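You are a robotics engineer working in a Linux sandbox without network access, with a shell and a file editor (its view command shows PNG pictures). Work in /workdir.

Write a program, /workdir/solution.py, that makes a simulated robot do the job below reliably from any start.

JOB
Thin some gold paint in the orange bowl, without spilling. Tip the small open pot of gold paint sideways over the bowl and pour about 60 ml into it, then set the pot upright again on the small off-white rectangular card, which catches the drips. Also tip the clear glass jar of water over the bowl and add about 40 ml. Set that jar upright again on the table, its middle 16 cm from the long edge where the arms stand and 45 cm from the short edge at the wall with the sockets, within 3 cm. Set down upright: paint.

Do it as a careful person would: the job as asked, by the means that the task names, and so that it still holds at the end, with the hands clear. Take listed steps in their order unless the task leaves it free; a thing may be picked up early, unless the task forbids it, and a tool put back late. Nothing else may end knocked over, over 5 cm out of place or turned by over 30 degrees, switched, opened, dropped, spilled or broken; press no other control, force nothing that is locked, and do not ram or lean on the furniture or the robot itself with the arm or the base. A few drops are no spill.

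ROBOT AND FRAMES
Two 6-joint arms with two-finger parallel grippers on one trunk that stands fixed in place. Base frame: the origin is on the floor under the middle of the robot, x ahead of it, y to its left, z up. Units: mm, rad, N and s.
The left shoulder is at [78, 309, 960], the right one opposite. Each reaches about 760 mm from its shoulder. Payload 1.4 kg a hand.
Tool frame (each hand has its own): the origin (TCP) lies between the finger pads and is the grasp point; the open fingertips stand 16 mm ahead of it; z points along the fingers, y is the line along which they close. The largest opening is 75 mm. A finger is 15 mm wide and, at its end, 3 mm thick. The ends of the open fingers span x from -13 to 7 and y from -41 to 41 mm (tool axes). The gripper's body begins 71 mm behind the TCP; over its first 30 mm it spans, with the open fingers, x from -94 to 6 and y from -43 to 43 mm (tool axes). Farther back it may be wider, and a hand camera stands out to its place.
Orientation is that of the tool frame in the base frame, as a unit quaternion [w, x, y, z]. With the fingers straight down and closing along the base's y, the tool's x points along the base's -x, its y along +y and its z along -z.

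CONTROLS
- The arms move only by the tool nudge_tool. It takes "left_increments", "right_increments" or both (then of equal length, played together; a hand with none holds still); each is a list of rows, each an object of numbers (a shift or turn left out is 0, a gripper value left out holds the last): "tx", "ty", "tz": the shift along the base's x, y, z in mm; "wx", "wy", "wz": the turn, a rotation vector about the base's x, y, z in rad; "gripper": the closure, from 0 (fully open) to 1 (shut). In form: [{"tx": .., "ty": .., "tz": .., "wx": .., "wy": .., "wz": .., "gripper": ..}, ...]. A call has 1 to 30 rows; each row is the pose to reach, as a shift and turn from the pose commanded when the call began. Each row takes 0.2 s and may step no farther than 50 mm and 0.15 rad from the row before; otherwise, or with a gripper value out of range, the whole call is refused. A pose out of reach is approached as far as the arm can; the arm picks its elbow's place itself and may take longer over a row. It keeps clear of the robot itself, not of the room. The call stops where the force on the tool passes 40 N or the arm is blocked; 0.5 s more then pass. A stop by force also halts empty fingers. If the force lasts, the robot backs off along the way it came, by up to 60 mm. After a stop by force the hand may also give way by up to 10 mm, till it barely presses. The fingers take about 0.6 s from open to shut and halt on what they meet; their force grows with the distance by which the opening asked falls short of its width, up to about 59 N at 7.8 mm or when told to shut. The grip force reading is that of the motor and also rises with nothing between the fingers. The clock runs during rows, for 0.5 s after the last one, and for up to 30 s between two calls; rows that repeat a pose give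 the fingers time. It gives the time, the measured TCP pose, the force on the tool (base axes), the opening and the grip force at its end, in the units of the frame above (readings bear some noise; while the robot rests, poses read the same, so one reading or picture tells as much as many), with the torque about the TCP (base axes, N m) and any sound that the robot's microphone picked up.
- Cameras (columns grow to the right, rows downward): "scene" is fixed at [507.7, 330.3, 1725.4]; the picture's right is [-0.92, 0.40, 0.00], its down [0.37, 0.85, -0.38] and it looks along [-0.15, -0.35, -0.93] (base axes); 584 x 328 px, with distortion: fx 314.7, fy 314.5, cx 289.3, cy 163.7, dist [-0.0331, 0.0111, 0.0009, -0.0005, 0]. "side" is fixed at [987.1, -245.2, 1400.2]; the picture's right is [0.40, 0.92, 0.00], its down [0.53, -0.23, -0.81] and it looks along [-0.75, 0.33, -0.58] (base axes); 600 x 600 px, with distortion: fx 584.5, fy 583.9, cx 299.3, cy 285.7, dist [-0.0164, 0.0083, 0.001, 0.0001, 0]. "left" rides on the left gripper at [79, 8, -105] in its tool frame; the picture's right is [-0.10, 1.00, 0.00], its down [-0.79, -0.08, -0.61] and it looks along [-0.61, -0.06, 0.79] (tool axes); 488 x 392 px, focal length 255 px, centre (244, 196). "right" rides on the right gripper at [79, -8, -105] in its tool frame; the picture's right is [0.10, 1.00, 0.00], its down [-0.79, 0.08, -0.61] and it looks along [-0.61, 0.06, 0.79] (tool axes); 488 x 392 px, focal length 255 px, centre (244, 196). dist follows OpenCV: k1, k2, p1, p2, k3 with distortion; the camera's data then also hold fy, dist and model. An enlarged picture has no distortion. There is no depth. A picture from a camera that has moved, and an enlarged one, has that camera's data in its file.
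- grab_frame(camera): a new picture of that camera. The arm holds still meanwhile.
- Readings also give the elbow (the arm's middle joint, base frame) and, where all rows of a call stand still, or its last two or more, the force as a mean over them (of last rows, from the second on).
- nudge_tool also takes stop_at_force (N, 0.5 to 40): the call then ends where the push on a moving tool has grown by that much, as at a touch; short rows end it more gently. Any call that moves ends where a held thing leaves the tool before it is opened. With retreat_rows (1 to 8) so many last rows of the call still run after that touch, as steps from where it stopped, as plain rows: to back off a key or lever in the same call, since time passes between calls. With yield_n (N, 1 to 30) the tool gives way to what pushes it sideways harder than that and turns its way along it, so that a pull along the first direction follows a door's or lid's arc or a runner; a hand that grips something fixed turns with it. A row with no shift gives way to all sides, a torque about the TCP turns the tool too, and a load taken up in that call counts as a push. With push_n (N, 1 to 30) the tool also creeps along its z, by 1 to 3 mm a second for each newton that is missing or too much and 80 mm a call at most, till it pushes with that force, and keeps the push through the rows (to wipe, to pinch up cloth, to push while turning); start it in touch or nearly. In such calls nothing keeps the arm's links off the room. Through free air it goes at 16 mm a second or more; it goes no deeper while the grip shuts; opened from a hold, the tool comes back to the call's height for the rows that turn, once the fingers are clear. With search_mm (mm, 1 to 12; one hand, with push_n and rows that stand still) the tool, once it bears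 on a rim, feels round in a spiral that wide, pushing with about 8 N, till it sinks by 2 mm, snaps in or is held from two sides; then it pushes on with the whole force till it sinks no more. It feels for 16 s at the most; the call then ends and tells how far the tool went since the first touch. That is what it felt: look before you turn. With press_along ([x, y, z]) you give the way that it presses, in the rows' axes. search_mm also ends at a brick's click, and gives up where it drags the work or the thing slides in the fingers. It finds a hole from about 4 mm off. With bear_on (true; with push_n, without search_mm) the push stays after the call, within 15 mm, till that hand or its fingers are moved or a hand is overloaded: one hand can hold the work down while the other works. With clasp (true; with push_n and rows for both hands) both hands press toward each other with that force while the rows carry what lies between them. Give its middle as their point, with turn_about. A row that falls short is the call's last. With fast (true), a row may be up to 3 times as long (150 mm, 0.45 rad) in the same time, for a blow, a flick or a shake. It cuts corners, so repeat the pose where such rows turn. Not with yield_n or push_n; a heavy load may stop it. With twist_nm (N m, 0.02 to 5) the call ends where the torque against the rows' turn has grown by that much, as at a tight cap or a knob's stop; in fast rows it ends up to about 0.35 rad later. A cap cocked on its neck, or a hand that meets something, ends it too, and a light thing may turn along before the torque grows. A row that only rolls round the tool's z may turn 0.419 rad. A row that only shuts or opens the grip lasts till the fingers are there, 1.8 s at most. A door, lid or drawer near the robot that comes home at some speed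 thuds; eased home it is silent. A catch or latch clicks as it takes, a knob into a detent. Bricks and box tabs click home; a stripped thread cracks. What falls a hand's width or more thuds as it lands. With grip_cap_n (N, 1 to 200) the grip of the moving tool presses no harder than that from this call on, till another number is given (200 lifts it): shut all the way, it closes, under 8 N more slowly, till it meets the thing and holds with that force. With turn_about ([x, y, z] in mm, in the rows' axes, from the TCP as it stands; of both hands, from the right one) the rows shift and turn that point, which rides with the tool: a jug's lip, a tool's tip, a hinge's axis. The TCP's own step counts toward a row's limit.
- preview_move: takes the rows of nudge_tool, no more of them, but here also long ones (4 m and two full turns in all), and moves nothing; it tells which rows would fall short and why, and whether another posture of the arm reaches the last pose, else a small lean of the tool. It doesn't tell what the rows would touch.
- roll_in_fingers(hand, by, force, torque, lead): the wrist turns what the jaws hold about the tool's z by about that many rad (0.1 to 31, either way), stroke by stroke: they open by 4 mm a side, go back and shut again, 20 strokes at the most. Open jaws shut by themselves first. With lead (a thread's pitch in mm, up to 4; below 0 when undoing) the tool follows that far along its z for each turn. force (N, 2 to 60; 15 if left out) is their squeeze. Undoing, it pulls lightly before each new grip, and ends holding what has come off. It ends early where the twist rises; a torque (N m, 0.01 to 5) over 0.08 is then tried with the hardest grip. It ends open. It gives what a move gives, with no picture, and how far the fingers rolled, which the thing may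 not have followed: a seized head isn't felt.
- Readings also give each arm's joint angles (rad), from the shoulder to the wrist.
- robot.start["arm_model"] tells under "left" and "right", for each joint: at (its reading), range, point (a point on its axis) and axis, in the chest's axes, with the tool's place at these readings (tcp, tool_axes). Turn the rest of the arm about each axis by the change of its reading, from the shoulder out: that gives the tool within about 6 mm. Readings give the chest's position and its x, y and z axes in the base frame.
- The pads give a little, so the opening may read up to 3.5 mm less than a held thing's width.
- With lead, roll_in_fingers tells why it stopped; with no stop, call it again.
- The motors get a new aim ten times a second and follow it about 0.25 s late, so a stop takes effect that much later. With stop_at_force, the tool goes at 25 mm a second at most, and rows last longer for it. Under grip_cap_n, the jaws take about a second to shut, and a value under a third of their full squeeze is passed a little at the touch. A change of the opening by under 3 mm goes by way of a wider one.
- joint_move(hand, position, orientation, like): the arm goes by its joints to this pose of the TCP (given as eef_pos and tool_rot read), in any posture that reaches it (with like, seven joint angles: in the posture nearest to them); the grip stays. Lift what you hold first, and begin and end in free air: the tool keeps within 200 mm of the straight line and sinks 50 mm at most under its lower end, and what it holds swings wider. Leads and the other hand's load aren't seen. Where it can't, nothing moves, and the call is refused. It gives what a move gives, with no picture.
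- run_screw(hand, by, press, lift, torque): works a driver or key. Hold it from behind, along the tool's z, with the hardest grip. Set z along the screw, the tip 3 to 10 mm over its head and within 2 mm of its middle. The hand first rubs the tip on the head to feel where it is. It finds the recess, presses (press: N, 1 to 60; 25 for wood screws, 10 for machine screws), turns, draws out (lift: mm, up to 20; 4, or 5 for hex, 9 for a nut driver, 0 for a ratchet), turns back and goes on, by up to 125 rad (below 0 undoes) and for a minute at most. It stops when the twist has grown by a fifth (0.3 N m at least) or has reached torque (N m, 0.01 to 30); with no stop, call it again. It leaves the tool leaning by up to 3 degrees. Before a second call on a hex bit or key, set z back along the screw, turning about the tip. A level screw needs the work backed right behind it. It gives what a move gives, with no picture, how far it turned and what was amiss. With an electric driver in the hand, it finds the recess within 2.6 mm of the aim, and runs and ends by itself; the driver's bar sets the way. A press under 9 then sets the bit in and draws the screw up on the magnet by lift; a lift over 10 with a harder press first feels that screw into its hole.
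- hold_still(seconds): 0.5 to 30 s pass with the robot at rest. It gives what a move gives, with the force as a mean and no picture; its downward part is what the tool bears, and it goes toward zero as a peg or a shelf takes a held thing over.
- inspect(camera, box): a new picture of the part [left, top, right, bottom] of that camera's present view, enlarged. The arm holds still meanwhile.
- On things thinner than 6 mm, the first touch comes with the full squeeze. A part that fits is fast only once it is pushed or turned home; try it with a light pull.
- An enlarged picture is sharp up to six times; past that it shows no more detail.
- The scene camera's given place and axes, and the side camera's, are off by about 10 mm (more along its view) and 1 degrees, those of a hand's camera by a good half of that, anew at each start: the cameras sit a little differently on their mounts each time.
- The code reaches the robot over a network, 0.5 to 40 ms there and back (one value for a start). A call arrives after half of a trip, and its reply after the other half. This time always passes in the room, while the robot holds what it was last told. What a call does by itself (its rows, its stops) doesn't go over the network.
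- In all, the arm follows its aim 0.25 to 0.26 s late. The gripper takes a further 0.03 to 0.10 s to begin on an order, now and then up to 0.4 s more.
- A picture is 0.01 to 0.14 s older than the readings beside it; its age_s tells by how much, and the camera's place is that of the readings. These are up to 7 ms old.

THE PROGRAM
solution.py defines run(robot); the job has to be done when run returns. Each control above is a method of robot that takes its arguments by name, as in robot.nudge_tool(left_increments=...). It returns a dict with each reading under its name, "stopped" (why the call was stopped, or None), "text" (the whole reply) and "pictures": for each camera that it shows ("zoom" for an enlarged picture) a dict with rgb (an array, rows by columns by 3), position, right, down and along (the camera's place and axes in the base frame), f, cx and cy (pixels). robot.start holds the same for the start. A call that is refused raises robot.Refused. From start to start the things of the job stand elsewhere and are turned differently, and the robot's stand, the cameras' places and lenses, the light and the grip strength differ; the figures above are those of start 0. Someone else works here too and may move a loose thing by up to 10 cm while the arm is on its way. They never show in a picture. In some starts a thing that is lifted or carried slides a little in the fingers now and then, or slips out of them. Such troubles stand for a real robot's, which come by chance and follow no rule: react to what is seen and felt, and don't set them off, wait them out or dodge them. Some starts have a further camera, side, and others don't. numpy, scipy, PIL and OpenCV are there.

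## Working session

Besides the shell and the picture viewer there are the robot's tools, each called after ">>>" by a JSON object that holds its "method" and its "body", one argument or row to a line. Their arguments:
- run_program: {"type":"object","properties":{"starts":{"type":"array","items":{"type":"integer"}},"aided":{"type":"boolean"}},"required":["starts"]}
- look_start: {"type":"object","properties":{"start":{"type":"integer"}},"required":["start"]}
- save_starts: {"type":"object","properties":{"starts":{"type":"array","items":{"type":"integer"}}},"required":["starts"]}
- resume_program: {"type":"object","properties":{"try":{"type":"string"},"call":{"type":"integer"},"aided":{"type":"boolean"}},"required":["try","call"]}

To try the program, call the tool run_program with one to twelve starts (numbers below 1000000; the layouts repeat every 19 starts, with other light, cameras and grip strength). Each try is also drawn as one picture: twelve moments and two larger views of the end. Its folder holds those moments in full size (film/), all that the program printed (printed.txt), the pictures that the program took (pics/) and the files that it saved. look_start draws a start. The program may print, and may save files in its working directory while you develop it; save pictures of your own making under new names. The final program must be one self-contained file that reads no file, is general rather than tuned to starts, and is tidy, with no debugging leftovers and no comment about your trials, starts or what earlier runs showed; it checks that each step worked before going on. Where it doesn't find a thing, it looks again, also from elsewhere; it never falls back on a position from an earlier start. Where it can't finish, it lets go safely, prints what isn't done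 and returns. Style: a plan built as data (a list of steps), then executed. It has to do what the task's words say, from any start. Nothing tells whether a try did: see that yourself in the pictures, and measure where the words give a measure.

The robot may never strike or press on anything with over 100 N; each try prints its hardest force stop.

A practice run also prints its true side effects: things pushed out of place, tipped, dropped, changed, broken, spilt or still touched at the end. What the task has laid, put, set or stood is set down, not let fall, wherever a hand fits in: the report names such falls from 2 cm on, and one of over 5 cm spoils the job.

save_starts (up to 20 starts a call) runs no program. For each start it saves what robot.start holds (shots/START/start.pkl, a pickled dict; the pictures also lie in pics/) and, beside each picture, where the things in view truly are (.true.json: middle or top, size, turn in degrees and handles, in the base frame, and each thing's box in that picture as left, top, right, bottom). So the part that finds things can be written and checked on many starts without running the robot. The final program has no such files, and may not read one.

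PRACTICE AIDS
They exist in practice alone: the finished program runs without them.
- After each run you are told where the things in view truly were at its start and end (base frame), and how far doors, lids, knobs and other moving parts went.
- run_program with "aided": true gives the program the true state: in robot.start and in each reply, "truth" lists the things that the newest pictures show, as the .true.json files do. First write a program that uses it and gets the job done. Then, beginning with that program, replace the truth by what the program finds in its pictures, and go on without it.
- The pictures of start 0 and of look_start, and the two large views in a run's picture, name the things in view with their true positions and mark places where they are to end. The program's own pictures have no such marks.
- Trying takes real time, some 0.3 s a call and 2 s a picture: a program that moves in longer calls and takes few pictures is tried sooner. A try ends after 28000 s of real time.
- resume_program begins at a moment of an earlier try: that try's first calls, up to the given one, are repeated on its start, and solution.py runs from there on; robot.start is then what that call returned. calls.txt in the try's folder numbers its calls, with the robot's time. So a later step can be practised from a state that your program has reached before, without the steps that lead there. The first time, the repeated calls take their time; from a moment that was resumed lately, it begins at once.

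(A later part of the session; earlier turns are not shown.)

```bash
cd /workdir/dev; cat p5_job.py
```

```text
# ---------------------------------------------------------------- the job

class Pouring(NamedTuple):
    """How a vessel is poured."""
    side: str
    vessel: Thing
    amount: float       # ml
    weights: tuple      # N, before and after the pour
    lip: float          # the mouth's radius
    lead: float         # how far the lip is held past the bowl's middle
    tilt: float         # the tilt that lets the amount out
    ml_per_tilt: float
    rate: float         # rad/s of tipping
    hold: float         # s at the full tilt; none for a thin liquid, whose waning stream would run down the wall
    again: float        # ml that a second pour to the same tilt lets out
    gauge: Callable     # reads a level, in ml, that rises by what is poured

    def let_out(self, tilt):
        """The millilitres to be expected if this tilt is reached."""
        return self.amount + (tilt - self.tilt) * self.ml_per_tilt

    def topped_up(self, total):
        """The further pour that brings the amount to this total."""
        return self._replace(amount=total, tilt=self.tilt + (total - self.again - self.amount) / self.ml_per_tilt,
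                             lead=self.lead + TOP_UP_LEAD)


JAR_SPOT = {"front": 160.0, "wall": 450.0, "play": 20.0}
TOP_UP_LEAD = 12.0
HIGHEST_HOLD = GRASP.p[2] + 13


class Job:
    """The steps of the job. Each checks its work and raises Trouble if it has not worked."""

    def __init__(self, robot):
        self.robot = robot
        self.calibration = Calibration()
        self.arms = {side: Arm(robot, side, self.calibration) for side in ("left", "right")}
        self.room = Room()
        self.table = None
        self.lean = np.zeros(6)
        self.doubted = {}           # by thing: the place at which a low view last missed it
        self.taken_from = {}        # by vessel: where it first stood
        self.level_before = {}      # by vessel: its gauge's reading before the pour
        self.expected = {}          # by vessel: the ml that its tilts so far should have let out

    # moving and looking

    def travel(self, arm, goal):
        arm.follow(self.room.route(arm, goal))

    def park(self, arm):
        azimuth = {"left": 50, "right": -35}[arm.side] * DEG
        if arm.load is None:
            goal = Pose(at_height(arm.foot + 265 * heading(azimuth), 270), hand_axes(azimuth, 15 * DEG))
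        else:
            goal = arm.holding(standing(arm.foot + 380 * heading(azimuth / 3), azimuth / 3, 110))
        if np.linalg.norm(goal.p - arm.pose.p) > 30:
            self.travel(arm, goal)

    def scene(self):
        """A sharp top view from the scene camera, with the arms out of the way."""
        for arm in self.arms.values():
            self.park(arm)
        whole = View(self.robot.grab_frame(camera="scene")["pictures"]["scene"])
        corners = [np.array([i, j]) * 0.324 * whole.size for i in range(3) for j in range(3)]
        boxes = [np.r_[corner, corner + 0.352 * whole.size].astype(int).tolist() for corner in corners]
        top = top_view(whole, [View(self.robot.inspect(camera="scene", box=box)["pictures"]["zoom"]) for box in boxes])
        return top.placed(top.pose.moved(self.lean))

    def look_down(self, arm, place):
        self.travel(arm, self.room.overlook(arm, place))
        return arm.look(self.table)

    def note(self, view, things):
        """Enter those of the things that the view shows anywhere on the table."""
        for thing in things:
            found = search(view, thing, self.room.spots())
            if found is not None:
                self.room.places[thing] = found

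    def hunt(self, thing):
        """Look for a thing that is not where it was: from above, then along the table with the free hands."""
        held = [arm.load.thing for arm in self.arms.values() if arm.load is not None]
        top = self.scene()
        self.room.places.pop(thing, None)
        self.note(top, [other for other in THINGS if other not in held])
        front = self.room.front
        along = np.cross(UP, front.inward)
        for arm in self.arms.values():
            for aside in (-200, 0, 200):
                if thing not in self.room.places and arm.load is None:
                    reach = (arm.foot - front.point) @ along + aside
                    self.note(self.look_down(arm, front.point + 130 * front.inward + reach * along), [thing])
            self.park(arm)
        if thing not in self.room.places:
            raise Trouble(f"the {thing.name} is nowhere to be seen")

    def spot(self, view, thing):
        """The thing's pose in the view, at its known place or within a push from there, or None."""
        before = self.room.places[thing]
        near = fit(view, thing.parts, before, on_table(thing), 21)
        if near.score > thing.proof and apart(near.pose.p, before.p) < 14:
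            return near.pose
        return search(view, thing, self.room.spots(before.p, 140))

    def glimpse(self, view, thing):
        """The thing's pose in a low view, or None if it seems to have been moved. Each place is doubted only once."""
        before = self.room.places[thing]
        near = fit(view, thing.parts, before, on_table(thing), 21)
        if near.score > 0.85 * thing.proof and apart(near.pose.p, before.p) < 14:
            return near.pose
        if thing in self.doubted and apart(self.doubted[thing].p, before.p) < 6:
            return before
        self.doubted[thing] = before
        return None

    def locate(self, arm, thing):
        """Hold the empty hand over the thing and fix its place. Gives the view."""
        for _ in range(4):
            if thing not in self.room.places:
                self.hunt(thing)
            place = self.room.places[thing].p
            view = self.look_down(arm, place)
            found = self.spot(view, thing)
            if found is None:
                self.hunt(thing)
                continue
            self.room.places[thing] = found
            if apart(found.p, place) < 45:
                return view
        raise Trouble(f"the {thing.name} does not stay where it is seen")

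    def check_hold(self, arm):
        """Make sure of the held vessel and of how it sits. Gives the view past it."""
        view = arm.look(self.table)
        if arm.grips(arm.load.thing):
            arm.look_at_load()
        self.check_grip(arm)
        return arm.past_load(view)

    def check_grip(self, arm):
        if not self.holds_well(arm):
            raise Trouble(f"the {arm.load.thing.name} has slipped in the fingers")

    @staticmethod
    def holds_well(arm):
        return arm.grips(arm.load.thing) and arm.load.pose.inverse().p[2] < HIGHEST_HOLD

    # handling

    def tip(self, arm, pouring, stance, start, end, rate, weight=None):
        """Take the held vessel gently from one tilt to another, with its lip over the bowl."""
        self.check_grip(arm)
        count = max(2, int(np.ceil(abs(end - start) / rate / arm.ROW_TIME)))
        tilts = start + (end - start) * eased(count)
        arm.follow([self.room.tipped(arm, pouring, stance, tilt) for tilt in tilts], weight)

    def check_bowl(self, view):
        """Bring the bowl's place up to date. It must not have been moved."""
        found = self.spot(view, BOWL) or self.glimpse(view, BOWL)
        before = self.room.places.pop(BOWL)
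        if found is not None:
            self.room.places[BOWL] = found
        if found is None or apart(found.p, before.p) > 14:
            raise Trouble("the bowl seems to have been moved")

    def gauge_bowl(self, arm):
        """The millilitres in the bowl, seen past the held vessel."""
        self.travel(arm, self.room.beside_bowl(arm))
        view = self.check_hold(arm)
        return bowl_content(view, fit(view, BOWL.parts, self.room.places[BOWL], on_table(BOWL), 6).pose)

    def gauge_jar(self, arm):
        """The millilitres in the held jar, counted below zero, so that they rise with a pour as the bowl's do."""
        view = self.check_hold(arm)
        return -jar_content(view, arm.held)

    def aim_at_bowl(self, arm, pouring):
        """Hold the vessel over the bowl, tipped as far as it stays dry. Gives the stance."""
        stance = self.room.stance(arm, pouring)
        self.travel(arm, self.room.tipped(arm, pouring, stance, 0))
        self.check_hold(arm)
        arm.make_up_lag(0.5)
        self.tip(arm, pouring, stance, 0, LOOK_TILT, 18 * DEG)
        self.check_bowl(self.check_hold(arm))
        return stance

    def let_flow(self, arm, pouring):
        """Tip in one go, so that the stream leaves the lip cleanly, and back. Gives the hand's farthest pose."""
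        stance = self.aim_at_bowl(arm, pouring)
        arm.make_up_lag(0.7)
        self.tip(arm, pouring, stance, LOOK_TILT, BRINK_TILT, 8 * DEG)
        asked = pouring.tilt + np.clip(BRINK_TILT - arm.held.tilt, -3 * DEG, 3 * DEG)
        way_back = self.room.cut_off(arm, pouring, stance, asked)
        if arm.solve(way_back) is None:
            raise Trouble(f"the {arm.side} arm could not tip the {pouring.vessel.name} back")
        self.tip(arm, pouring, stance, BRINK_TILT, asked, pouring.rate, pouring.weights[1])
        if pouring.hold:
            arm.wait(pouring.hold)
        farthest, self.expected[pouring.vessel] = arm.pose, pouring.let_out(arm.held.tilt)
        arm.follow(way_back)
        arm.wait(2)
        self.hold_upright(arm)
        arm.wait(3)
        return farthest

    def hold_upright(self, arm):
        arm.go(arm.holding(standing(arm.held.apply(GRASP.p), bearing(arm.held.R[:, 0]), CARRY_HEIGHT)), speed=60)

    def lower(self, arm, place, azimuth, floor):
        """Stand the held vessel on the place and take the hand away."""
        for height, lag_share in ((12, 0.3), (0, 0.6)):
            arm.make_up_lag(lag_share)
            arm.go(arm.holding(standing(place, azimuth, floor + height)), speed=25)
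        self.release(arm)

    def release(self, arm):
        arm.bear(0.0)
        if arm.load is not None:
            self.room.places[arm.load.thing] = standing(arm.held.p, 0)
        arm.load = None
        arm.grip(0.0)
        arm.trim *= 0
        arm.go(backed(arm.pose, 75), speed=40)

    def jar_spot(self):
        """The place for the jar, measured from the table's two edges. It gives way a little to a bowl too near it."""
        edges = (self.room.front, JAR_SPOT["front"]), (self.room.wall, JAR_SPOT["wall"])
        spot = at_height(sum((edge.point @ edge.inward + distance * self.calibration.scale) * edge.inward
                             for edge, distance in edges), 0)
        if BOWL in self.room.places:
            bowl = self.room.places[BOWL].p
            lack = BOWL.radius + JAR.radius + 10 - apart(spot, bowl)
            spot += np.clip(lack, 0, JAR_SPOT["play"]) * heading(bearing(spot - bowl))
        return spot

    # steps

    def survey(self):
        """Map the table, and find its long edge and the things on it."""
        top = self.scene()
        lean = TableMap(top).lean([arm.first_view for arm in self.arms.values()])
        self.lean = self.lean + lean
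        top = top.placed(top.pose.moved(lean))
        self.table = TableMap(top)
        turns = np.arange(-12, 12.1, 0.5) * DEG
        self.room.front = table_edge(top, at_height((380, -100), 0), heading(0), 190, 900, turns)
        if self.room.front is None:
            raise Trouble("the table's long edge is not to be seen")
        self.note(top, THINGS)

    def find_wall(self):
        """Find the table's short edge with the right hand's camera; two views must agree."""
        arm, front = self.arms["right"], self.room.front
        inward = np.cross(UP, front.inward)
        arm.look(self.table)
        seen = []
        for azimuth, back in ((-65, 90), (-50, 110), (-75, 50), (-40, 70)):
            beside = front.point + ((arm.foot - front.point) @ inward - back) * inward
            self.travel(arm, Pose(at_height(beside + 80 * front.inward, 235), hand_axes(azimuth * DEG, 25 * DEG)))
            edge = table_edge(arm.look(self.table), beside + 110 * front.inward - 300 * inward, inward, 220, 190, [0])
            if edge is not None:
                for other in seen:
                    if abs((edge.point - other.point) @ inward) < 18:
                        self.room.wall = Edge((edge.point + other.point) / 2, inward)
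                        return self.park(arm)
                seen.append(edge)
        raise Trouble("the table's short edge is not to be seen")

    def find_bowl(self, side):
        self.locate(self.arms[side], BOWL)

    def pick_up(self, pouring):
        """Take the vessel from the side, watching it on the way, unless it is held already."""
        arm, vessel = self.arms[pouring.side], pouring.vessel
        if arm.load is not None:
            return
        self.locate(arm, vessel)
        place = self.room.places[vessel].p
        azimuth = self.room.grasp_azimuth(arm, vessel, place, GRASP)
        across = np.cross(UP, heading(azimuth))
        self.travel(arm, backed(standing(place, azimuth, 15) @ GRASP, 75))
        for distance, lag_share in ((50, 0.0), (28, 0.7), (0, 0.7)):
            found = self.glimpse(arm.look(self.table), vessel)
            if found is None:
                raise Trouble(f"the {vessel.name} seems to have been moved")
            place = place + 0.7 * np.clip((found.p - place) @ across, -4, 4) * across
            arm.make_up_lag(lag_share)
            arm.go(backed(standing(place, azimuth) @ GRASP, distance), speed=35)
        arm.grip(1.0)
        if not arm.grips(vessel):
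            raise Trouble(f"the fingers have not closed on the {vessel.name}")
        local = arm.pose.inverse() @ standing(place, azimuth)
        arm.load = Load(vessel, local.shifted([0, -local.apply(GRASP.p)[1], 0]))
        self.taken_from.setdefault(vessel, self.room.places.pop(vessel).p)
        self.check_hold(arm)
        arm.trim *= 0
        arm.bear(pouring.weights[vessel in self.expected])
        arm.go(arm.holding(standing(place, azimuth, CARRY_HEIGHT)), speed=60)
        self.check_hold(arm)

    def next_pour(self, pouring, poured):
        """The pour that is still due, or None. A top-up goes by the mean of what the level and the tilts tell."""
        if pouring.vessel not in self.expected:
            return pouring
        expected = self.expected[pouring.vessel]
        missing = pouring.amount - (max(poured, pouring.amount / 2) + expected) / 2
        return pouring.topped_up(expected + missing) if missing > pouring.amount / 8 else None

    def pour(self, pouring):
        """Pour, read the level, and top up while too much is missing."""
        self.pick_up(pouring)
        arm, vessel = self.arms[pouring.side], pouring.vessel
        if BOWL not in self.room.places:
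            self.hunt(BOWL)
        level = pouring.gauge(self, arm)
        poured = level - self.level_before.setdefault(vessel, level)
        for _ in range(3):
            due = self.next_pour(pouring, poured)
            if due is None:
                break
            farthest = self.let_flow(arm, due)
            poured = pouring.gauge(self, arm) - self.level_before[vessel]
            self.expected[vessel] = due.let_out((farthest @ arm.load.pose).tilt)
        print(f"The level shows about {poured:.0f} ml poured from the {vessel.name}.")
        if poured < pouring.amount / 2:
            raise Trouble("too little has reached the bowl")

    def set_down(self, pouring, support):
        """Stand the vessel on the support, or without one on the jar's spot, and look where it has come to stand."""
        self.pick_up(pouring)
        arm, vessel = self.arms[pouring.side], pouring.vessel
        floor = 0 if support is None else support.height
        for _ in range(4):
            if support is not None and support not in self.room.places:
                self.hunt(support)
            place = self.jar_spot() if support is None else self.room.places[support].p
            azimuth = self.room.grasp_azimuth(arm, vessel, place, arm.load.pose.inverse())
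            arm.trim *= 0
            if support is None:
                break
            self.travel(arm, arm.holding(standing(place - 65 * heading(azimuth), azimuth, CARRY_HEIGHT)))
            if self.glimpse(self.check_hold(arm), support) is not None:
                break
            self.hunt(support)
        else:
            raise Trouble(f"the {support.name} does not stay where it is seen")
        self.travel(arm, arm.holding(standing(place, azimuth, floor + 30)))
        self.check_hold(arm)
        self.lower(arm, place, azimuth, floor)
        view = self.locate(arm, vessel)
        if support is not None:
            self.room.places[support] = self.spot(view, support) or self.room.places[support]
            place = self.room.places[support].p
        if apart(self.room.places[vessel].p, place) > 14:
            raise Trouble(f"the {vessel.name} does not stand on its place")

    def rest(self, side):
        self.park(self.arms[side])

    # when a step has not worked

    def put_back(self, arm):
        place = self.taken_from[arm.load.thing]
        azimuth = self.room.grasp_azimuth(arm, arm.load.thing, place, arm.load.pose.inverse())
        self.travel(arm, arm.holding(standing(place, azimuth, 30)))
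        self.lower(arm, place, azimuth, 0)

    def recover(self):
        """Hold a vessel upright, or put it back if the hold is poor; open a low, empty hand and draw it back."""
        for arm in self.arms.values():
            arm.wait(0.5)
            arm.trim *= 0
            if arm.load is not None and arm.read("finger_gap") > 25:
                self.hold_upright(arm)
                if not self.holds_well(arm):
                    self.put_back(arm)
            elif arm.load is not None or arm.pose.p[2] < TABLE_Z + 90:
                self.release(arm)

    def let_go(self):
        """Stand held vessels back where they were taken from, and take the hands away."""
        for arm in self.arms.values():
            if arm.load is not None:
                self.put_back(arm)
            self.park(arm)


PAINT = Pouring("left", POT, amount=60, weights=(3.2, 2.5), lip=21, lead=12, tilt=80.3 * DEG, ml_per_tilt=2.6 / DEG,
                rate=8 * DEG, hold=5, again=0, gauge=Job.gauge_bowl)
WATER = Pouring("right", JAR, amount=40, weights=(3.0, 2.6), lip=32, lead=10, tilt=72.1 * DEG, ml_per_tilt=4.0 / DEG,
                rate=24 * DEG, hold=0, again=9, gauge=Job.gauge_jar)
PLAN = [
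    ("look over the table", Job.survey),
    ("find the table's short edge", Job.find_wall),
    ("find the bowl for the paint", Job.find_bowl, "left"),
    ("pick up the paint pot", Job.pick_up, PAINT),
    ("pour 60 ml of paint into the bowl", Job.pour, PAINT),
    ("set the paint pot on the card", Job.set_down, PAINT, CARD),
    ("take the left hand away", Job.rest, "left"),
    ("find the bowl for the water", Job.find_bowl, "right"),
    ("pick up the water jar", Job.pick_up, WATER),
    ("pour 40 ml of water into the bowl", Job.pour, WATER),
    ("set the water jar on its spot", Job.set_down, WATER, None),
    ("take the right hand away", Job.rest, "right"),
]
ATTEMPTS = 6


def attempt(job, name, step, *arguments):
    """Run a step and tell whether it has worked. A computation that fails on its data counts as a failed step."""
    try:
        step(job, *arguments)
        return True
    except (Trouble, job.robot.Refused, ArithmeticError, LookupError, ValueError, cv2.error) as trouble:
        print(f"Trouble in the step '{name}': {trouble}.")
        return False


def run(robot):
    job = Job(robot)
    for index, step in enumerate(PLAN):
        for _ in range(ATTEMPTS):
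            if attempt(job, *step):
                break
            attempt(job, "recover", Job.recover)
        else:
            attempt(job, "let go", Job.let_go)
            print("Not done: " + "; ".join(name for name, *_ in PLAN[index:]) + ".")
            return
    print("Done.")
```

```bash
cd /workdir/dev; cat p3_arm.py
```

```text
# ---------------------------------------------------------------- the arms

class Chain:
    """The kinematics of one arm's six moving joints, in the base frame."""

    JOINTS = [0, 1, 3, 4, 5, 6]
    STIFFNESS = np.array([80e3, 80e3, 80e3, 20e3, 20e3, 20e3])

    def __init__(self, start, side):
        model = start["arm_model"][side]
        chest = Pose(np.array(start["chest position"]), np.array(start["chest axes"]).T)
        self.home = np.array(model["at"])[self.JOINTS]
        self.low, self.high = np.array(model["range"])[self.JOINTS].T
        self.points = chest.apply(np.array(model["point"])[self.JOINTS])
        axes = np.array(model["axis"])[self.JOINTS] @ chest.R.T
        self.axes = axes / np.linalg.norm(axes, axis=1)[:, None]
        tool_axes = Rotation.from_matrix(np.array(model["tool_axes"]).T).as_matrix()
        self.tool = chest @ Pose(np.array(model["tcp"]), tool_axes)

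    def _walk(self, joints):
        link, points, axes = Pose(np.zeros(3), np.eye(3)), [], []
        for point, axis, angle in zip(self.points, self.axes, joints - self.home):
            points.append(link.apply(point))
            axes.append(link.R @ axis)
            turn = rotation(axis * angle)
            link = link @ Pose(point - turn @ point, turn)
        return link @ self.tool, np.array(points), np.array(axes)

    def forward(self, joints):
        return self._walk(joints)[0]

    def inverse(self, pose, joints):
        """The joint angles for the pose that are nearest to the given ones, or None."""
        weights = np.array([1, 1, 1, 200, 200, 200.0])
        for _ in range(30):
            now, points, axes = self._walk(joints)
            error = now.offset_to(pose) * weights
            if np.linalg.norm(error) < 0.1:
                return joints
            jacobian = np.c_[np.cross(axes, now.p - points), axes].T * weights[:, None]
            step = np.linalg.solve(jacobian.T @ jacobian + 25 * np.eye(6), jacobian.T @ error)
            joints = np.clip(joints + step * min(1, 0.5 / np.abs(step).max()), self.low, self.high)
        return None

    def sag(self, joints, weight):
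        """How far the soft joints give under a weight in the hand."""
        pose, points, axes = self._walk(joints)
        return -weight * np.cross(axes, pose.p - points)[:, 2] / self.STIFFNESS

    def margin(self, joints):
        """How far the joints are from their ends, at the least."""
        return np.minimum(joints - self.low, self.high - joints).min()


class Calibration:
    """A Kalman filter for the map's place and scale, the joints' offsets and the cameras' mounts."""

    PIVOT = np.array([450.0, 0.0, TABLE_Z])
    JOINTS = {"left": slice(7, 13), "right": slice(19, 25)}
    MOUNT = {"left": slice(13, 19), "right": slice(25, 31)}

    def __init__(self):
        arm = [0.025, 0.012, 0.015, 0.045, 0.04, 0.04] + [5.0, 4.0, 8.0] + [0.007] * 3
        self.spread = np.array([20, 20, 1.5, 0.004, 0.006, 0.02, 0.012] + 2 * arm)
        self.state = np.zeros(len(self.spread))
        self.covariance = np.diag(self.spread ** 2)

    @property
    def scale(self):
        return 1 + self.state[6]

    def to_map(self, pose, state):
        turn = rotation(state[3:6])
        return Pose(self.PIVOT + state[:3] + (1 + state[6]) * turn @ (pose.p - self.PIVOT), turn @ pose.R)

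    def to_base(self, pose):
        turn = rotation(self.state[3:6]).T
        return Pose(self.PIVOT + turn @ (pose.p - self.PIVOT - self.state[:3]) / self.scale, turn @ pose.R)

    def loosen(self, side, angle):
        """Allow for an arm's offsets to have changed, as they do with posture and load."""
        index = np.arange(len(self.state))[self.JOINTS[side]]
        self.covariance[index, index] += angle ** 2

    def absorb(self, misfit, noise):
        """Take in a measurement, given by its misfit for a state; refuse one that is far off."""
        base = misfit(self.state)
        slope = np.array([(misfit(self.state + step) - base) / step.sum() for step in np.diag(self.spread / 100)]).T
        spread = slope @ self.covariance @ slope.T + noise
        if base @ np.linalg.solve(spread, base) > 80:
            return False
        gain = self.covariance @ slope.T @ np.linalg.inv(spread)
        self.state = self.state - gain @ base
        self.covariance = self.covariance - gain @ spread @ gain.T
        return True


class Load(NamedTuple):
    """A thing in the hand, with its pose in the tool's frame."""
    thing: Thing
    pose: Pose


class Arm:
    """One arm with its camera, moved by poses in the map's frame."""

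    FINGERTIPS = np.array([[5.5, -39.1, 16.0], [5.5, 39.1, 16.0]])
    FINGER = np.array([[7, -1, 19], [7, 6, 19], [-12, -1, 17], [7, 35, -58], [7, 35, -80], [-55, -2, -60.0]])
    RAIL = np.array([[7, -75, -59], [7, 75, -59], [20, -75, -100], [20, 75, -100.0]])
    ROW_TIME, ROW_SHIFT, ROW_TURN, ROW_BEND = 0.2, 47.0, 0.135, 0.12
    NECK_DEPTH = 9.0

    def __init__(self, robot, side, calibration):
        self.robot, self.side, self.calibration = robot, side, calibration
        self.chain = Chain(robot.start, side)
        self.foot = at_height(self.chain.points[0], 0)
        self.reply = robot.start
        self.aim = self._read_pose()
        self.target = self.joints
        self.trim = np.zeros(6)
        self.weight = 0.0
        self.load = None
        self.first_view = View(robot.start["pictures"][side])
        self.lens = self.aim.inverse() @ self.first_view.pose
        self.backdrop = self.first_view.rgb.max(-1)
        self.placed_views = 0
        self.knows_fingertips = False

    def read(self, name):
        return self.reply[f"{self.side}_{name}"]

    def _read_pose(self):
        w, x, y, z = self.read("tool_rot")
        return Pose(np.array(self.read("eef_pos")), Rotation.from_quat([x, y, z, w]).as_matrix())

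    @property
    def joints(self):
        return np.array(self.read("joint angles"))[Chain.JOINTS]

    @property
    def joint_offsets(self):
        return self.calibration.state[Calibration.JOINTS[self.side]]

    def _true(self, pose, state):
        """Where on the map a pose that is read at the hand truly lies, by this state of the calibration."""
        bent = self.chain.forward(self.joints + state[Calibration.JOINTS[self.side]])
        return self.calibration.to_map(bent @ self.chain.forward(self.joints).inverse() @ pose, state)

    def _mount_error(self, state):
        error = state[Calibration.MOUNT[self.side]]
        return Pose(error[:3], rotation(error[3:]))

    @property
    def pose(self):
        return self._true(self._read_pose(), self.calibration.state)

    @property
    def mount(self):
        return self.lens @ self._mount_error(self.calibration.state)

    @property
    def held(self):
        return self.pose @ self.load.pose

    def holding(self, pose):
        """The tool's pose that puts the held thing at this pose."""
        return pose @ self.load.pose.inverse()

    def grips(self, thing):
        """Whether the fingers are shut on the thing's body."""
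        return abs(self.read("finger_gap") - 2 * thing.radius + 2) < 2.8 and self.read("grasp_force") > 15

    def _feel(self, reply):
        """Take in new readings. If the fingers have closed further, the held vessel has slid down to its neck."""
        self.reply = reply
        if self.load is not None and not self.grips(self.load.thing):
            vessel, pose = self.load
            drop = max(vessel.height - self.NECK_DEPTH - pose.inverse().p[2], 0)
            self.load = Load(vessel, pose.shifted(-drop * pose.R[:, 2]))

    def solve(self, poses):
        """The joint readings that go with a run of poses, or None if one is out of reach."""
        joints, path = self.joints + self.joint_offsets, []
        for pose in poses:
            joints = self.chain.inverse(self.calibration.to_base(pose), joints)
            if joints is None:
                return None
            path.append(joints - self.joint_offsets)
        return path

    def _aim(self, joints, weight):
        return self.chain.forward(joints + self.trim - self.chain.sag(joints, weight))

    def _nudge(self, aims, **extra):
        names = ("tx", "ty", "tz", "wx", "wy", "wz")
        rows = [dict(zip(names, map(float, self.aim.offset_to(aim))), **extra) for aim in aims]
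        self._feel(self.robot.nudge_tool(**{f"{self.side}_increments": rows}))
        self.aim = aims[-1]
        if "commanded pose is now the measured one" in self.reply["text"]:
            self.aim = self._read_pose()
        if self.reply["stopped"] or "out of reach" in self.reply["text"]:
            self.target = self.joints
            raise Trouble(f"the {self.side} arm stopped short: {self.reply['stopped'] or 'out of reach'}")

    def follow_joints(self, path, weight=None):
        """Run through joint readings, one a row, while the weight allowed for passes to a new one."""
        weights = np.linspace(self.weight, self.weight if weight is None else weight, len(path) + 1)[1:]
        bends = np.abs(np.diff([self.target, *path], axis=0))[:, :3].max(1)
        aims = [self.aim]
        for joints, borne, bend in zip(path, weights, bends):
            last, step = aims[-1], aims[-1].offset_to(self._aim(joints, borne))
            shift, turn = np.linalg.norm(step.reshape(2, 3), axis=1)
            count = 1 + int(max(shift / self.ROW_SHIFT, turn / self.ROW_TURN, bend / self.ROW_BEND))
            aims += [last.moved(step * (row + 1) / count) for row in range(count)]
        self.target, self.weight = path[-1], weights[-1]
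        for first in range(1, len(aims), 30):
            self._nudge(aims[first:first + 30])

    def follow(self, poses, weight=None):
        path = self.solve(poses)
        if path is None:
            raise Trouble(f"the {self.side} arm cannot reach a pose")
        self.follow_joints(path + path[-1:], weight)

    def between(self, start, goal, speed=130.0, spin=0.4):
        """Rows from one pose to another, swinging about the arm's foot."""
        swing = bearing(goal.p - self.foot) - bearing(start.p - self.foot)

        def swung(pose, angle):
            turn = rotation(angle * UP)
            return Pose(self.foot + turn @ (pose.p - self.foot), turn @ pose.R)

        def at(part):
            return swung(start.moved(offset * part), swing * part)

        offset = start.offset_to(swung(goal, -swing))
        paces = 20 * np.array([at(part).offset_to(at(part + 0.05)) for part in (0, 0.5, 0.95)])
        seconds = (np.linalg.norm(paces.reshape(-1, 2, 3), axis=2) / (speed, spin)).max()
        return [at(part) for part in eased(max(2, int(np.ceil(seconds / self.ROW_TIME))))]

    def go(self, goal, speed=130.0):
        self.follow(self.between(self.pose, goal, speed))

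    def make_up_lag(self, share):
        """Lead the coming moves by a share of what the joints lag behind now."""
        self.trim = np.clip(self.trim + share * (self.target - self.joints), -2.5 * DEG, 2.5 * DEG)

    def bear(self, weight):
        """Stay in place, allowing for this weight in the hand from now on."""
        self.follow_joints([self.target] * 4, weight)

    def grip(self, closure):
        self._nudge([self.aim] * 3, gripper=closure)

    def wait(self, seconds):
        self._feel(self.robot.hold_still(seconds=seconds))

    def _hidden(self, hulls):
        """The pixels that these hulls, given in the tool's frame, cover in the hand's picture."""
        view = self.first_view.placed(self.mount)
        hidden = np.zeros(view.free.shape, np.uint8)
        for hull in hulls:
            cv2.fillConvexPoly(hidden, cv2.convexHull(view.project(hull).round().astype(np.int32)), 1)
        return hidden > 0

    def past_load(self, view):
        """The view without what the held thing hides."""
        if self.load is None:
            return view
        view = view.placed(view.pose)
        view.free = view.free & ~self._hidden([self.load.pose.apply(self.load.thing.hull(2))])
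        return view

    def look(self, table):
        """A picture from the hand, placed on the map; it also refines the calibration."""
        raw = View(self.robot.grab_frame(camera=self.side)["pictures"][self.side])
        if not self.knows_fingertips and self.read("finger_gap") > 74:
            self.backdrop = np.maximum(self.backdrop, raw.rgb.max(-1))
            self.knows_fingertips = self.placed_views > 0 and self._find_fingertips()
        finger = self.FINGER + [0, self.read("finger_gap") / 2, 0]
        raw.free = ~self._hidden([finger, finger * [1, -1, 1], self.RAIL])

        def expected(state):
            return self._true(raw.pose @ self._mount_error(state), state)

        self.calibration.loosen(self.side, 0.1 * DEG)
        for rough in (False, True)[self.placed_views < 2:]:
            found = table.locate(self.past_load(raw).placed(expected(self.calibration.state)), rough)
            if found is not None:
                pose, covariance = found
                noise = 2 * covariance + np.diag([0.6] * 3 + [0.15 * DEG] * 3) ** 2
                if self.calibration.absorb(lambda state: expected(state).offset_to(pose), noise):
                    self.placed_views += 1
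                    break
        return raw.placed(expected(self.calibration.state))

    def look_at_load(self):
        """Take in how the held vessel sits between the fingers now."""
        vessel, pose = self.load
        middle = self.first_view.placed(self.mount).project(pose.apply((vessel.hoop.height - 14) * UP))
        box = np.r_[middle - (87, 70), middle + (87, 70)].astype(int).tolist()
        close = View(self.robot.inspect(camera=self.side, box=box)["pictures"]["zoom"]).placed(self.mount)
        self.load = Load(vessel, slide(close, vessel.hoop, pose, pose.inverse().p))

    def _find_fingertips(self):
        """Fix the camera's mount from where the open fingertips show."""

        def expected(state):
            return self.first_view.placed(self.lens @ self._mount_error(state)).project(self.FINGERTIPS)

        tips = [fingertip(self.backdrop, guess) for guess in expected(self.calibration.state)]
        if any(tip is None for tip in tips):
            return False
        return self.calibration.absorb(lambda state: (expected(state) - tips).ravel(), np.diag([0.7, 1.2] * 2) ** 2)


def fingertip(brightness, guess):
    """The topmost pixel of the dark finger near the guess, or None."""
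    u, v = guess.round().astype(int)
    window = brightness[v - 26:v + 38, u - 30:u + 30].astype(np.float32)
    dark, light = np.percentile(window[-8:], 15), np.median(window[:15])
    _, labels = cv2.connectedComponents((window < (dark + light) / 2).astype(np.uint8), connectivity=4)
    if light < 2 * dark or not labels[-1].any():
        return None
    rows, columns = np.nonzero(labels == np.bincount(labels[-1][labels[-1] > 0]).argmax())
    top = rows < rows.min() + 5
    if rows.min() == 0 or top.sum() > 40:
        return None
    return np.array([columns[top].mean() + u - 30, rows.min() + v - 26.5])
```

```bash
cd /workdir/dev; cat p1_geometry.py; cat t_st5.py; cat x_neck.py; cat d_log.py
```

```text
"""Thin the gold paint: pour 60 ml of paint and 40 ml of water into the orange bowl.

The job is the list of steps in PLAN, at the end of this file. The scene camera gives a top view of
the veined table. Each picture from a hand is matched to that view, which calibrates the arms; all
places are given in the frame of that view (mm, rad). A vessel's tilt sets how much it pours, and
the liquid's level is then read to check the amount.
"""
import copy
from itertools import product
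from typing import Callable, NamedTuple

import cv2
import numpy as np
from scipy.optimize import least_squares
from scipy.spatial.transform import Rotation

TABLE_Z = 750.0
UP = np.array([0.0, 0.0, 1.0])
DEG = np.pi / 180


class Trouble(Exception):
    """A step did not work."""


# ---------------------------------------------------------------- geometry

def rotation(vector):
    return cv2.Rodrigues(np.asarray(vector, float))[0]


def rotation_vector(matrix):
    return Rotation.from_matrix(matrix).as_rotvec()


def heading(angle):
    return np.array([np.cos(angle), np.sin(angle), 0.0])


def bearing(vector):
    return np.arctan2(vector[1], vector[0])


def at_height(place, height):
    return np.array([place[0], place[1], TABLE_Z + height])


def apart(a, b):
    return np.linalg.norm((a - b)[:2])


def meet_table(eye, rays):
    return eye + rays * (TABLE_Z - eye[2]) / np.minimum(rays[:, 2:], -1e-3)


def vertex(three):
    """Where the parabola through three values peaks, from the middle one."""
    bend = three[0] - 2 * three[1] + three[2]
    return 0.5 * (three[0] - three[2]) / bend if bend < -1e-9 else 0.0


def unit_circle(count):
    angles = np.linspace(0, 2 * np.pi, count, endpoint=False)
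    return np.c_[np.cos(angles), np.sin(angles), np.zeros(count)]


class Pose(NamedTuple):
    """A position and a rotation matrix."""
    p: np.ndarray
    R: np.ndarray

    def __matmul__(self, other):
        return Pose(self.p + self.R @ other.p, self.R @ other.R)

    def inverse(self):
        return Pose(-self.R.T @ self.p, self.R.T)

    def apply(self, points):
        return np.asarray(points) @ self.R.T + self.p

    @property
    def tilt(self):
        return np.arccos(min(1.0, self.R[2, 2]))

    def shifted(self, shift):
        return Pose(self.p + shift, self.R)

    def offset_to(self, other):
        """Shift and turn, in the outer axes, that take this pose to the other."""
        return np.r_[other.p - self.p, rotation_vector(other.R @ self.R.T)]

    def moved(self, offset):
        return Pose(self.p + offset[:3], rotation(offset[3:]) @ self.R)


def hand_axes(azimuth, pitch):
    """Tool axes with the fingers closing level, leaning by pitch from straight down toward azimuth."""
    return rotation(azimuth * UP) @ rotation([0, -pitch, 0]) @ np.diag([-1.0, 1.0, -1.0])


def eased(count):
    """Fractions of a move, row by row, with a soft start and end."""
    return 0.5 - 0.5 * np.cos(np.pi * np.arange(1, count + 1) / count)


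# ---------------------------------------------------------------- pictures

class View:
    """A picture with its camera, and a mask of the pixels that are free of the robot's own hand."""

    def __init__(self, picture):
        self.rgb = np.ascontiguousarray(picture["rgb"], np.uint8)
        u, _, vt = np.linalg.svd(np.array([picture["right"], picture["down"], picture["along"]], float).T)
        self.pose = Pose(np.array(picture["position"], float), u @ vt)
        self.f = picture["f"]
        self.K = np.array([[self.f, 0, picture["cx"] - 0.5],
                           [0, picture.get("fy", self.f), picture["cy"] - 0.5], [0, 0, 1.0]])
        self.dist = np.array(picture.get("dist", np.zeros(5)), float)
        self.size = np.array(self.rgb.shape[1::-1])
        self.free = np.ones(self.rgb.shape[:2], bool)

    def placed(self, pose):
        view = copy.copy(self)
        view.pose = pose
        return view

    def project(self, points):
        """Pixels of the points; those behind the camera land far outside the picture."""
        local = (np.asarray(points, float) - self.pose.p) @ self.pose.R
        depth = np.maximum(local[..., 2], 1e-3)
        x, y = (local[..., 0] / depth).clip(-9, 9), (local[..., 1] / depth).clip(-9, 9)
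        if self.dist.any():
            k1, k2, p1, p2, k3 = self.dist
            r2 = np.minimum(x * x + y * y, 3)
            gain = 1 + r2 * (k1 + r2 * (k2 + r2 * k3))
            x, y = (x * gain + 2 * p1 * x * y + p2 * (r2 + 2 * x * x),
                    y * gain + p1 * (r2 + 2 * y * y) + 2 * p2 * x * y)
        return np.stack([self.K[0, 0] * x + self.K[0, 2], self.K[1, 1] * y + self.K[1, 2]], -1)

    def on_table(self, pixels):
        flat = cv2.undistortPoints(np.asarray(pixels, float).reshape(-1, 1, 2), self.K, self.dist).reshape(-1, 2)
        return meet_table(self.pose.p, np.c_[flat, np.ones(len(flat))] @ self.pose.R.T)

    def sees(self, pixels):
        inside = ((pixels > 2) & (pixels < self.size - 3)).all(-1)
        index = np.where(inside[..., None], pixels, 0).round().astype(int)
        return inside & self.free[index[..., 1], index[..., 0]]


def sample(image, pixels):
    """Bilinear values of the image at an array of pixels of any shape."""
    flat = np.asarray(pixels, np.float32).reshape(-1, 2)
    padded = np.zeros((-(-len(flat) // 1024) * 1024, 2), np.float32)
    padded[:len(flat)] = flat
    values = cv2.remap(image, padded.reshape(-1, 1024, 2), None, cv2.INTER_LINEAR, borderMode=cv2.BORDER_REPLICATE)
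    return values.reshape(len(padded), -1)[:len(flat)].reshape(pixels.shape[:-1] + image.shape[2:])


def blur(image, sigma):
    return cv2.GaussianBlur(np.asarray(image, np.float32), (0, 0), sigma)


def plane_grid(corner, shape, height=0.0, step=1.0):
    x, y = np.meshgrid(corner[0] + step * np.arange(shape[0]), corner[1] + step * np.arange(shape[1]), indexing="ij")
    return np.stack([x, y, np.full_like(x, TABLE_Z + height)], -1)


def veins(rgb, valid):
    """The fine pattern of a surface, without its shading."""
    weight = valid.astype(np.float32)
    grey = np.log(rgb.astype(np.float32).mean(-1) + 12) * weight

    def mean(image, sigma):
        return blur(image, sigma) / np.maximum(blur(weight, sigma), 1e-3)

    detail = (mean(grey, 1.2) - mean(grey, 7)) * weight
    return np.clip(detail / (np.sqrt(mean(detail ** 2, 14)) + 0.02), -2.5, 2.5)


def top_view(whole, parts):
    """One sharp picture of the table, as if taken straight down, from enlarged parts of a whole one."""
    grid = plane_grid(TableMap.CORNER, TableMap.SHAPE)
    coarse = sample(whole.rgb, whole.project(grid)).astype(np.float32)
    total, weights = 0.01 * coarse, np.full(TableMap.SHAPE, 0.01, np.float32)
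    for part in parts:
        pixels = part.project(grid)
        weight = np.minimum(pixels, part.size - 1 - pixels).min(-1).clip(0, 25).astype(np.float32)
        if weight.any():
            fine = sample(part.rgb, pixels).astype(np.float32)
            exposure = blur(coarse * weight[..., None], 40) / (blur(fine * weight[..., None], 40) + 1e-3)
            total += weight[..., None] * fine * exposure
            weights += weight
    eye = whole.pose.p
    cy, cx = eye[:2] - TableMap.CORNER + 0.5
    top = View(dict(rgb=(total / weights[..., None]).clip(0, 255), position=eye, right=[0, 1, 0], down=[1, 0, 0],
                    along=[0, 0, -1], f=eye[2] - TABLE_Z, cx=cx, cy=cy))
    top.free = weights > 1
    return top


class TableMap:
    """A top view of the table at 1 mm a pixel, against which pictures are placed."""

    CORNER, SHAPE = np.array([200.0, -900.0]), (680, 1560)
    PATCH = 16

    def __init__(self, top):
        self.eye = top.pose.p
        pixels = top.project(plane_grid(self.CORNER, self.SHAPE))
        self.known = top.sees(pixels)
        self.pattern = veins(sample(top.rgb, pixels), self.known)

    def _usable(self, view, grid):
        pixels = view.project(grid)
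        grain = ((grid - view.pose.p) ** 2).sum(-1) / max(view.pose.p[2] - TABLE_Z, 1) / view.f
        return pixels, view.sees(pixels) & (grain < 3.5)

    def _matches(self, view, reach):
        """Pairs of a place on the table and the pixel that shows it."""
        half, places, spots = self.PATCH, [], []
        known = self.known[::8, ::8]
        rows, columns = np.nonzero(self._usable(view, plane_grid(self.CORNER, known.shape, step=8))[1] & known)
        if len(rows) < 40:
            return np.zeros((0, 3)), np.zeros((0, 2))
        first = 8 * np.array([rows.min(), columns.min()])
        shape = 8 * np.array([rows.max(), columns.max()]) - first + 1
        pixels, valid = self._usable(view, plane_grid(self.CORNER + first, shape))
        rgb = sample(view.rgb, pixels)
        valid &= rgb.min(-1) > 0.45 * np.percentile(rgb.min(-1)[valid], 75)
        pattern = veins(rgb, valid)
        stride = int(np.clip(np.sqrt(valid.sum() / 300), 8, 24))
        for i in range(half, shape[0] - half, stride):
            for j in range(half, shape[1] - half, stride):
                patch = np.s_[i - half:i + half + 1, j - half:j + half + 1]
                if valid[patch].mean() < 0.85 or pattern[patch].std() < 0.3:
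                    continue
                low = np.maximum(first + (i, j) - half - reach, 0)
                high = first + (i, j) + half + reach + 1
                fit = cv2.matchTemplate(self.pattern[low[0]:high[0], low[1]:high[1]], pattern[patch],
                                        cv2.TM_CCOEFF_NORMED)
                _, best, _, (b, a) = cv2.minMaxLoc(fit)
                if best > 0.55 and 0 < a < fit.shape[0] - 1 and 0 < b < fit.shape[1] - 1:
                    peak = (a + vertex(fit[a - 1:a + 2, b]), b + vertex(fit[a, b - 1:b + 2]))
                    places.append(at_height(self.CORNER + low + peak + half, 0))
                    spots.append(pixels[i, j])
        return np.reshape(places, (-1, 3)), np.reshape(spots, (-1, 2))

    def locate(self, view, rough):
        """The pose from which the picture was taken and its covariance, or None."""
        offset = np.zeros(6)
        for reach, tolerance in ((70, 3.5), (14, 1.8), (5, 1.0))[0 if rough else 1:]:
            current = view.placed(view.pose.moved(offset))
            places, spots = self._matches(current, reach)
            if len(places) < 12:
                return None
            _, agree = cv2.findHomography(current.on_table(spots)[:, :2], places[:, :2], cv2.RANSAC, tolerance,
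                                          maxIters=5000)
            if agree is None or agree.sum() < 12:
                return None
            places, spots = places[agree.ravel() > 0], spots[agree.ravel() > 0]

            def misfit(x):
                seen = view.placed(view.pose.moved(x)).on_table(spots)
                return np.r_[(seen - places)[:, :2].ravel(), x[:3] / 30, x[3:] / 0.15]

            fit = least_squares(misfit, offset, loss="soft_l1", x_scale=[1] * 3 + [0.005] * 3)
            offset = fit.x
        if np.std(fit.fun[:-6]) > 0.7:
            return None
        return view.pose.moved(offset), np.linalg.inv(fit.jac.T @ fit.jac)

    def lean(self, views):
        """The turn of the top view's camera that makes the map agree in shape with these pictures."""
        sets = []
        for view in views:
            found = self.locate(view, rough=True)
            if found is not None:
                view = view.placed(found[0])
                sets.append((view, *self._matches(view, 4)))

        def misfit(x):
            errors = [x[:2] / 0.02]
            for (view, places, spots), offset in zip(sets, x[2:].reshape(-1, 6)):
                rays = (places - self.eye) @ rotation([*x[:2], 0]).T
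                seen = view.placed(view.pose.moved(offset)).on_table(spots)
                errors.append((seen - meet_table(self.eye, rays)).ravel())
            return np.concatenate(errors)

        best = least_squares(misfit, np.zeros(2 + 6 * len(sets)), loss="cauchy", f_scale=0.7, x_scale="jac")
        return np.array([0, 0, 0, *best.x[:2], 0])
import pickle,json,time,sys,numpy as np
from core import *
from multiprocessing import Pool
class R: pass
def put(a,q):
    full=np.zeros(7); full[Chain.JOINTS]=q; a.reply=dict(a.reply); a.reply[a.side+'_joint angles']=full; p=a.chain.forward(q); a.reply[a.side+'_eef_pos']=p.p; x,y,z,w=Rotation.from_matrix(p.R).as_quat(); a.reply[a.side+'_tool_rot']=[w,x,y,z]; a.target=q
Arm.follow_joints=lambda a,path,weight=None:put(a,path[-1]); Arm.wait=lambda a,s:None; Arm.grips=lambda a,t:True; Job.check_bowl=lambda j,v:None
def check_hold(j,a):
    j.n+=1
    if j.n==j.when:
        v,p=a.load; pads=p.inverse().p; Rr=rotation([0,-j.turn*DEG,0]); a.load=Load(v,p@Pose(pads-Rr@pads-4*UP,Rr))
Job.check_hold=check_hold
_st=Room.stance
def st(r,a,p):
    t=time.process_time(); s=_st(r,a,p); r.said.append('%.0f/%.0f/%.0f'%((s[0]-bearing(r.places[BOWL].p-a.foot))/DEG,s[1]/DEG,s[2])); r.t=time.process_time()-t; return s
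Room.stance=st
def one(s):
    cv2.setNumThreads(1); T={}
    for f in ('scene','side','left','right'):
        try: T.update({t['name']:np.array(t.get('centre',t.get('top')),float) for t in json.load(open(f'../shots/{s}/pics/000_{f}.true.json'))['things']})
        except FileNotFoundError: pass
    o=[];tm=0
    for P,extra,when,turn in ((WATER,0,0,0),(PAINT,0,0,0),(PAINT,12,0,0),(PAINT,12,1,6),(PAINT,12,2,9),(PAINT,35,0,0)):
        r=R(); r.start=pickle.load(open(f'../shots/{s}/start.pkl','rb')); job=Job(r); job.n,job.when,job.turn=0,when,turn; room=job.room; room.said=[]; room.t=0
        arm=job.arms[P.side]; arm.load=Load(P.vessel,GRASP.inverse()); rad=bearing(T['bead bowl']-arm.foot)
        room.places={BOWL:standing(T['bead bowl']+extra*heading(rad),0)}
        put(arm,arm.solve([arm.holding(standing(arm.foot+420*heading(rad),rad,80))])[0])
        for k in range(3):
            try: job.travel(arm,room.beside_bowl(arm)); job.let_flow(arm,P); job.travel(arm,room.beside_bowl(arm)); break
            except Trouble as e:
                import traceback; room.said.append('!'+[f.name for f in traceback.extract_tb(e.__traceback__) if f.name not in('follow','go','choose')][-1])
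        else: room.said=['FAIL']
        o.append(' '.join(room.said)); tm=max(tm,room.t)
    return s,o,tm
with Pool(4) as p:
    for s,o,t in p.imap(one,range(19)): print(s,' | '.join(o),'%.1fs'%t,flush=True)

def by_neck(job,pouring,up):
    arm=job.arms[pouring.side]
    if pouring.vessel in CUR: return
    CUR[pouring.vessel]=1
    top=arm.pose; place,az=arm.held.p,bearing(arm.held.R[:,0]); load=arm.load
    arm.go(arm.holding(standing(place,az,0)),speed=40); arm.bear(0.0); arm.load=None; arm.grip(0.0)
    arm.go(arm.pose.shifted(up*UP),speed=30); arm.grip(1.0); arm.bear(pouring.weights[0]); arm.go(top,speed=50); arm.load=load
    print('held by the neck, gap',arm.read('finger_gap'))
    job.aim_at_bowl(arm,pouring)
PLAN.insert(9,('neck',by_neck,WATER,41)); PLAN.insert(4,('neck',by_neck,PAINT,31))


# ======== development logging (not part of the final program)
import pickle, time, traceback, sys
np.set_printoptions(precision=1,suppress=True,linewidth=200)
LOG=[]; MOVES=[]; OUT=open('log.txt','w'); T0=time.time(); CUR={}
def say(*a): print('%4d %5.1f'%(time.time()-T0,CUR.get('t',0)),*a,file=OUT,flush=True)
def keep(tag,view,a=None,**k):
    LOG.append(dict(tag=tag,t=CUR.get('t'),view=dict(vars(view),pose=tuple(view.pose),free=np.packbits(view.free)),tool=None if a is None else tuple(a.pose),
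        side=None if a is None else a.side,load=None if a is None or a.load is None else (a.load.thing.name,tuple(a.load.pose)),gap=None if a is None else a.read('finger_gap'),
        places={t.name:tuple(p) for t,p in CUR['job'].room.places.items()},truth=CUR.get('truth'),**k))
_print=print
def print(*a,**k):
    _print(*a,**k)
    if 'file' not in k: say('PRINT',*a)
class Spy:
    def __init__(s,r): s._r=r; s.start=r.start; s.Refused=r.Refused
    def __getattr__(s,n):
        f=getattr(s._r,n)
        def g(**k):
            r=f(**k); CUR['t']=r.get('time_s',CUR.get('t',0)); CUR['truth']=r.get('truth')
            if r.get('stopped'): say('STOPPED',n,r['stopped'],repr(r['text'][-400:]))
            if 'heard' in r['text'] or 'sound' in r['text']: say('SOUND',[l for l in r['text'].split('\n') if 'heard' in l or 'sound' in l])
            return r
        return g
def wrap(cls,name,after=None,before=None):
    f=getattr(cls,name)
    def g(self,*a,**k):
        if before: before(self,*a,**k)
        r=f(self,*a,**k)
        if after: after(self,r,*a,**k)
        return r
    setattr(cls,name,g)
def caller():
    return '>'.join(f.name for f in traceback.extract_stack() if hasattr(Job,f.name))
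def after_look(a,v,table):
    keep(caller(),v,a,n=a.placed_views); tr=[(t['centre'],t['tilt']) for t in (CUR.get('truth') or []) if a.load is not None and t['name']=={POT:'poster paint jar',JAR:'rinsing jar'}[a.load.thing]]
    ves='' if a.load is None else a.pose@a.load.pose
    say('look',len(LOG)-1,caller(),a.placed_views,a.knows_fingertips,'gap',a.read('finger_gap'),*([] if a.load is None else ['ves',ves.apply(a.load.thing.height/2*UP),round(np.arccos(min(1,ves.R[2,2]))/DEG,1),tr]))
def after_follow(a,r,path,weight=None):
    MOVES.append(dict(side=a.side,path=np.array(path),trim=a.trim.copy(),weight=a.weight,got=a.joints,sag=a.chain.sag(a.joints,1.0),force=a.read('force'),held=a.load is not None,who=caller()))
    e=a.chain.forward(a.target).offset_to(a.chain.forward(a.joints)); R=a.chain.forward(a.target).R
    say('  move',a.side[0],len(path),a.pose.p.round(),'err',e[:3],'lat %.1f'%(e[:3]@R[:,1]),e[3:]/DEG,'F',a.read('force'),a.read('finger_gap'))
wrap(Arm,'look',after_look); wrap(Arm,'follow_joints',after_follow)
wrap(Arm,'grip',lambda a,r,c:say('  grip',c,a.read('finger_gap'),a.read('grasp_force'),a.pose.p))
wrap(Job,'scene',lambda j,r:keep('top',r))
wrap(Job,'hunt',None,lambda j,t:say('HUNT',t.name))
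wrap(Job,'note',lambda j,r,v,t:say('note',{t.name:p.p[:2] for t,p in j.room.places.items()}))
_fit=fit
def fit(view,parts,pose,freedoms,reach):
    r=_fit(view,parts,pose,freedoms,reach); who=caller()
    if 'note' not in who: say('  fit',who.split('>')[-1],[t.name for t in THINGS if t.parts==parts],reach,r.pose.p-pose.p,round(float(r.score),2))
    return r
wrap(Job,'let_flow',lambda j,r,a,p:say('  POURED',p.vessel.name,'asked %.1f expected %.1f'%(p.tilt/DEG,j.expected[p.vessel])))
_slide=slide
def slide(view,hoop,held,pads):
    r=_slide(view,hoop,held,pads); d=held.inverse()@r; a=[a for a in CUR['job'].arms.values() if a.load][0]
    keep('rim',view,a,mount=tuple(a.mount)); say('  SLIDE drop %.1f turn %.1f'%(-(d.apply(pads)-pads)[2],-rotation_vector(d.R)[1]/DEG),'tilt %.1f'%((a.pose@r).tilt/DEG),'z %.1f'%(a.pose@r).apply(a.load.thing.height/2*UP)[2]); return r
wrap(Job,'recover',None,lambda j:say('RECOVER'))
wrap(Room,'grasp_azimuth',lambda r,az,a,v,p,g:say('  azimuth',round(az/DEG),'radial',round(bearing(p-a.foot)/DEG)))
wrap(Room,'stance',lambda r,s,a,*k:say('  stance',np.array(s)/DEG,'radial',round(bearing(r.places[BOWL].p-a.foot)/DEG)))
_init=Job.__init__
def init(self,robot): CUR['job']=self; _init(self,robot)
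Job.__init__=init
_run=run
def run(robot):
    try: _run(Spy(robot))
    except BaseException: say(traceback.format_exc()); print(traceback.format_exc()[-300:])
    finally:
        j=CUR['job']; say('END',None if j.room.wall is None else j.jar_spot(),'scale %.3f'%j.calibration.scale,j.lean/DEG,{t.name:p.p[:2] for t,p in j.room.places.items()})
        pickle.dump(LOG,open('log.pkl','wb')); pickle.dump(MOVES,open('moves.pkl','wb'))
```

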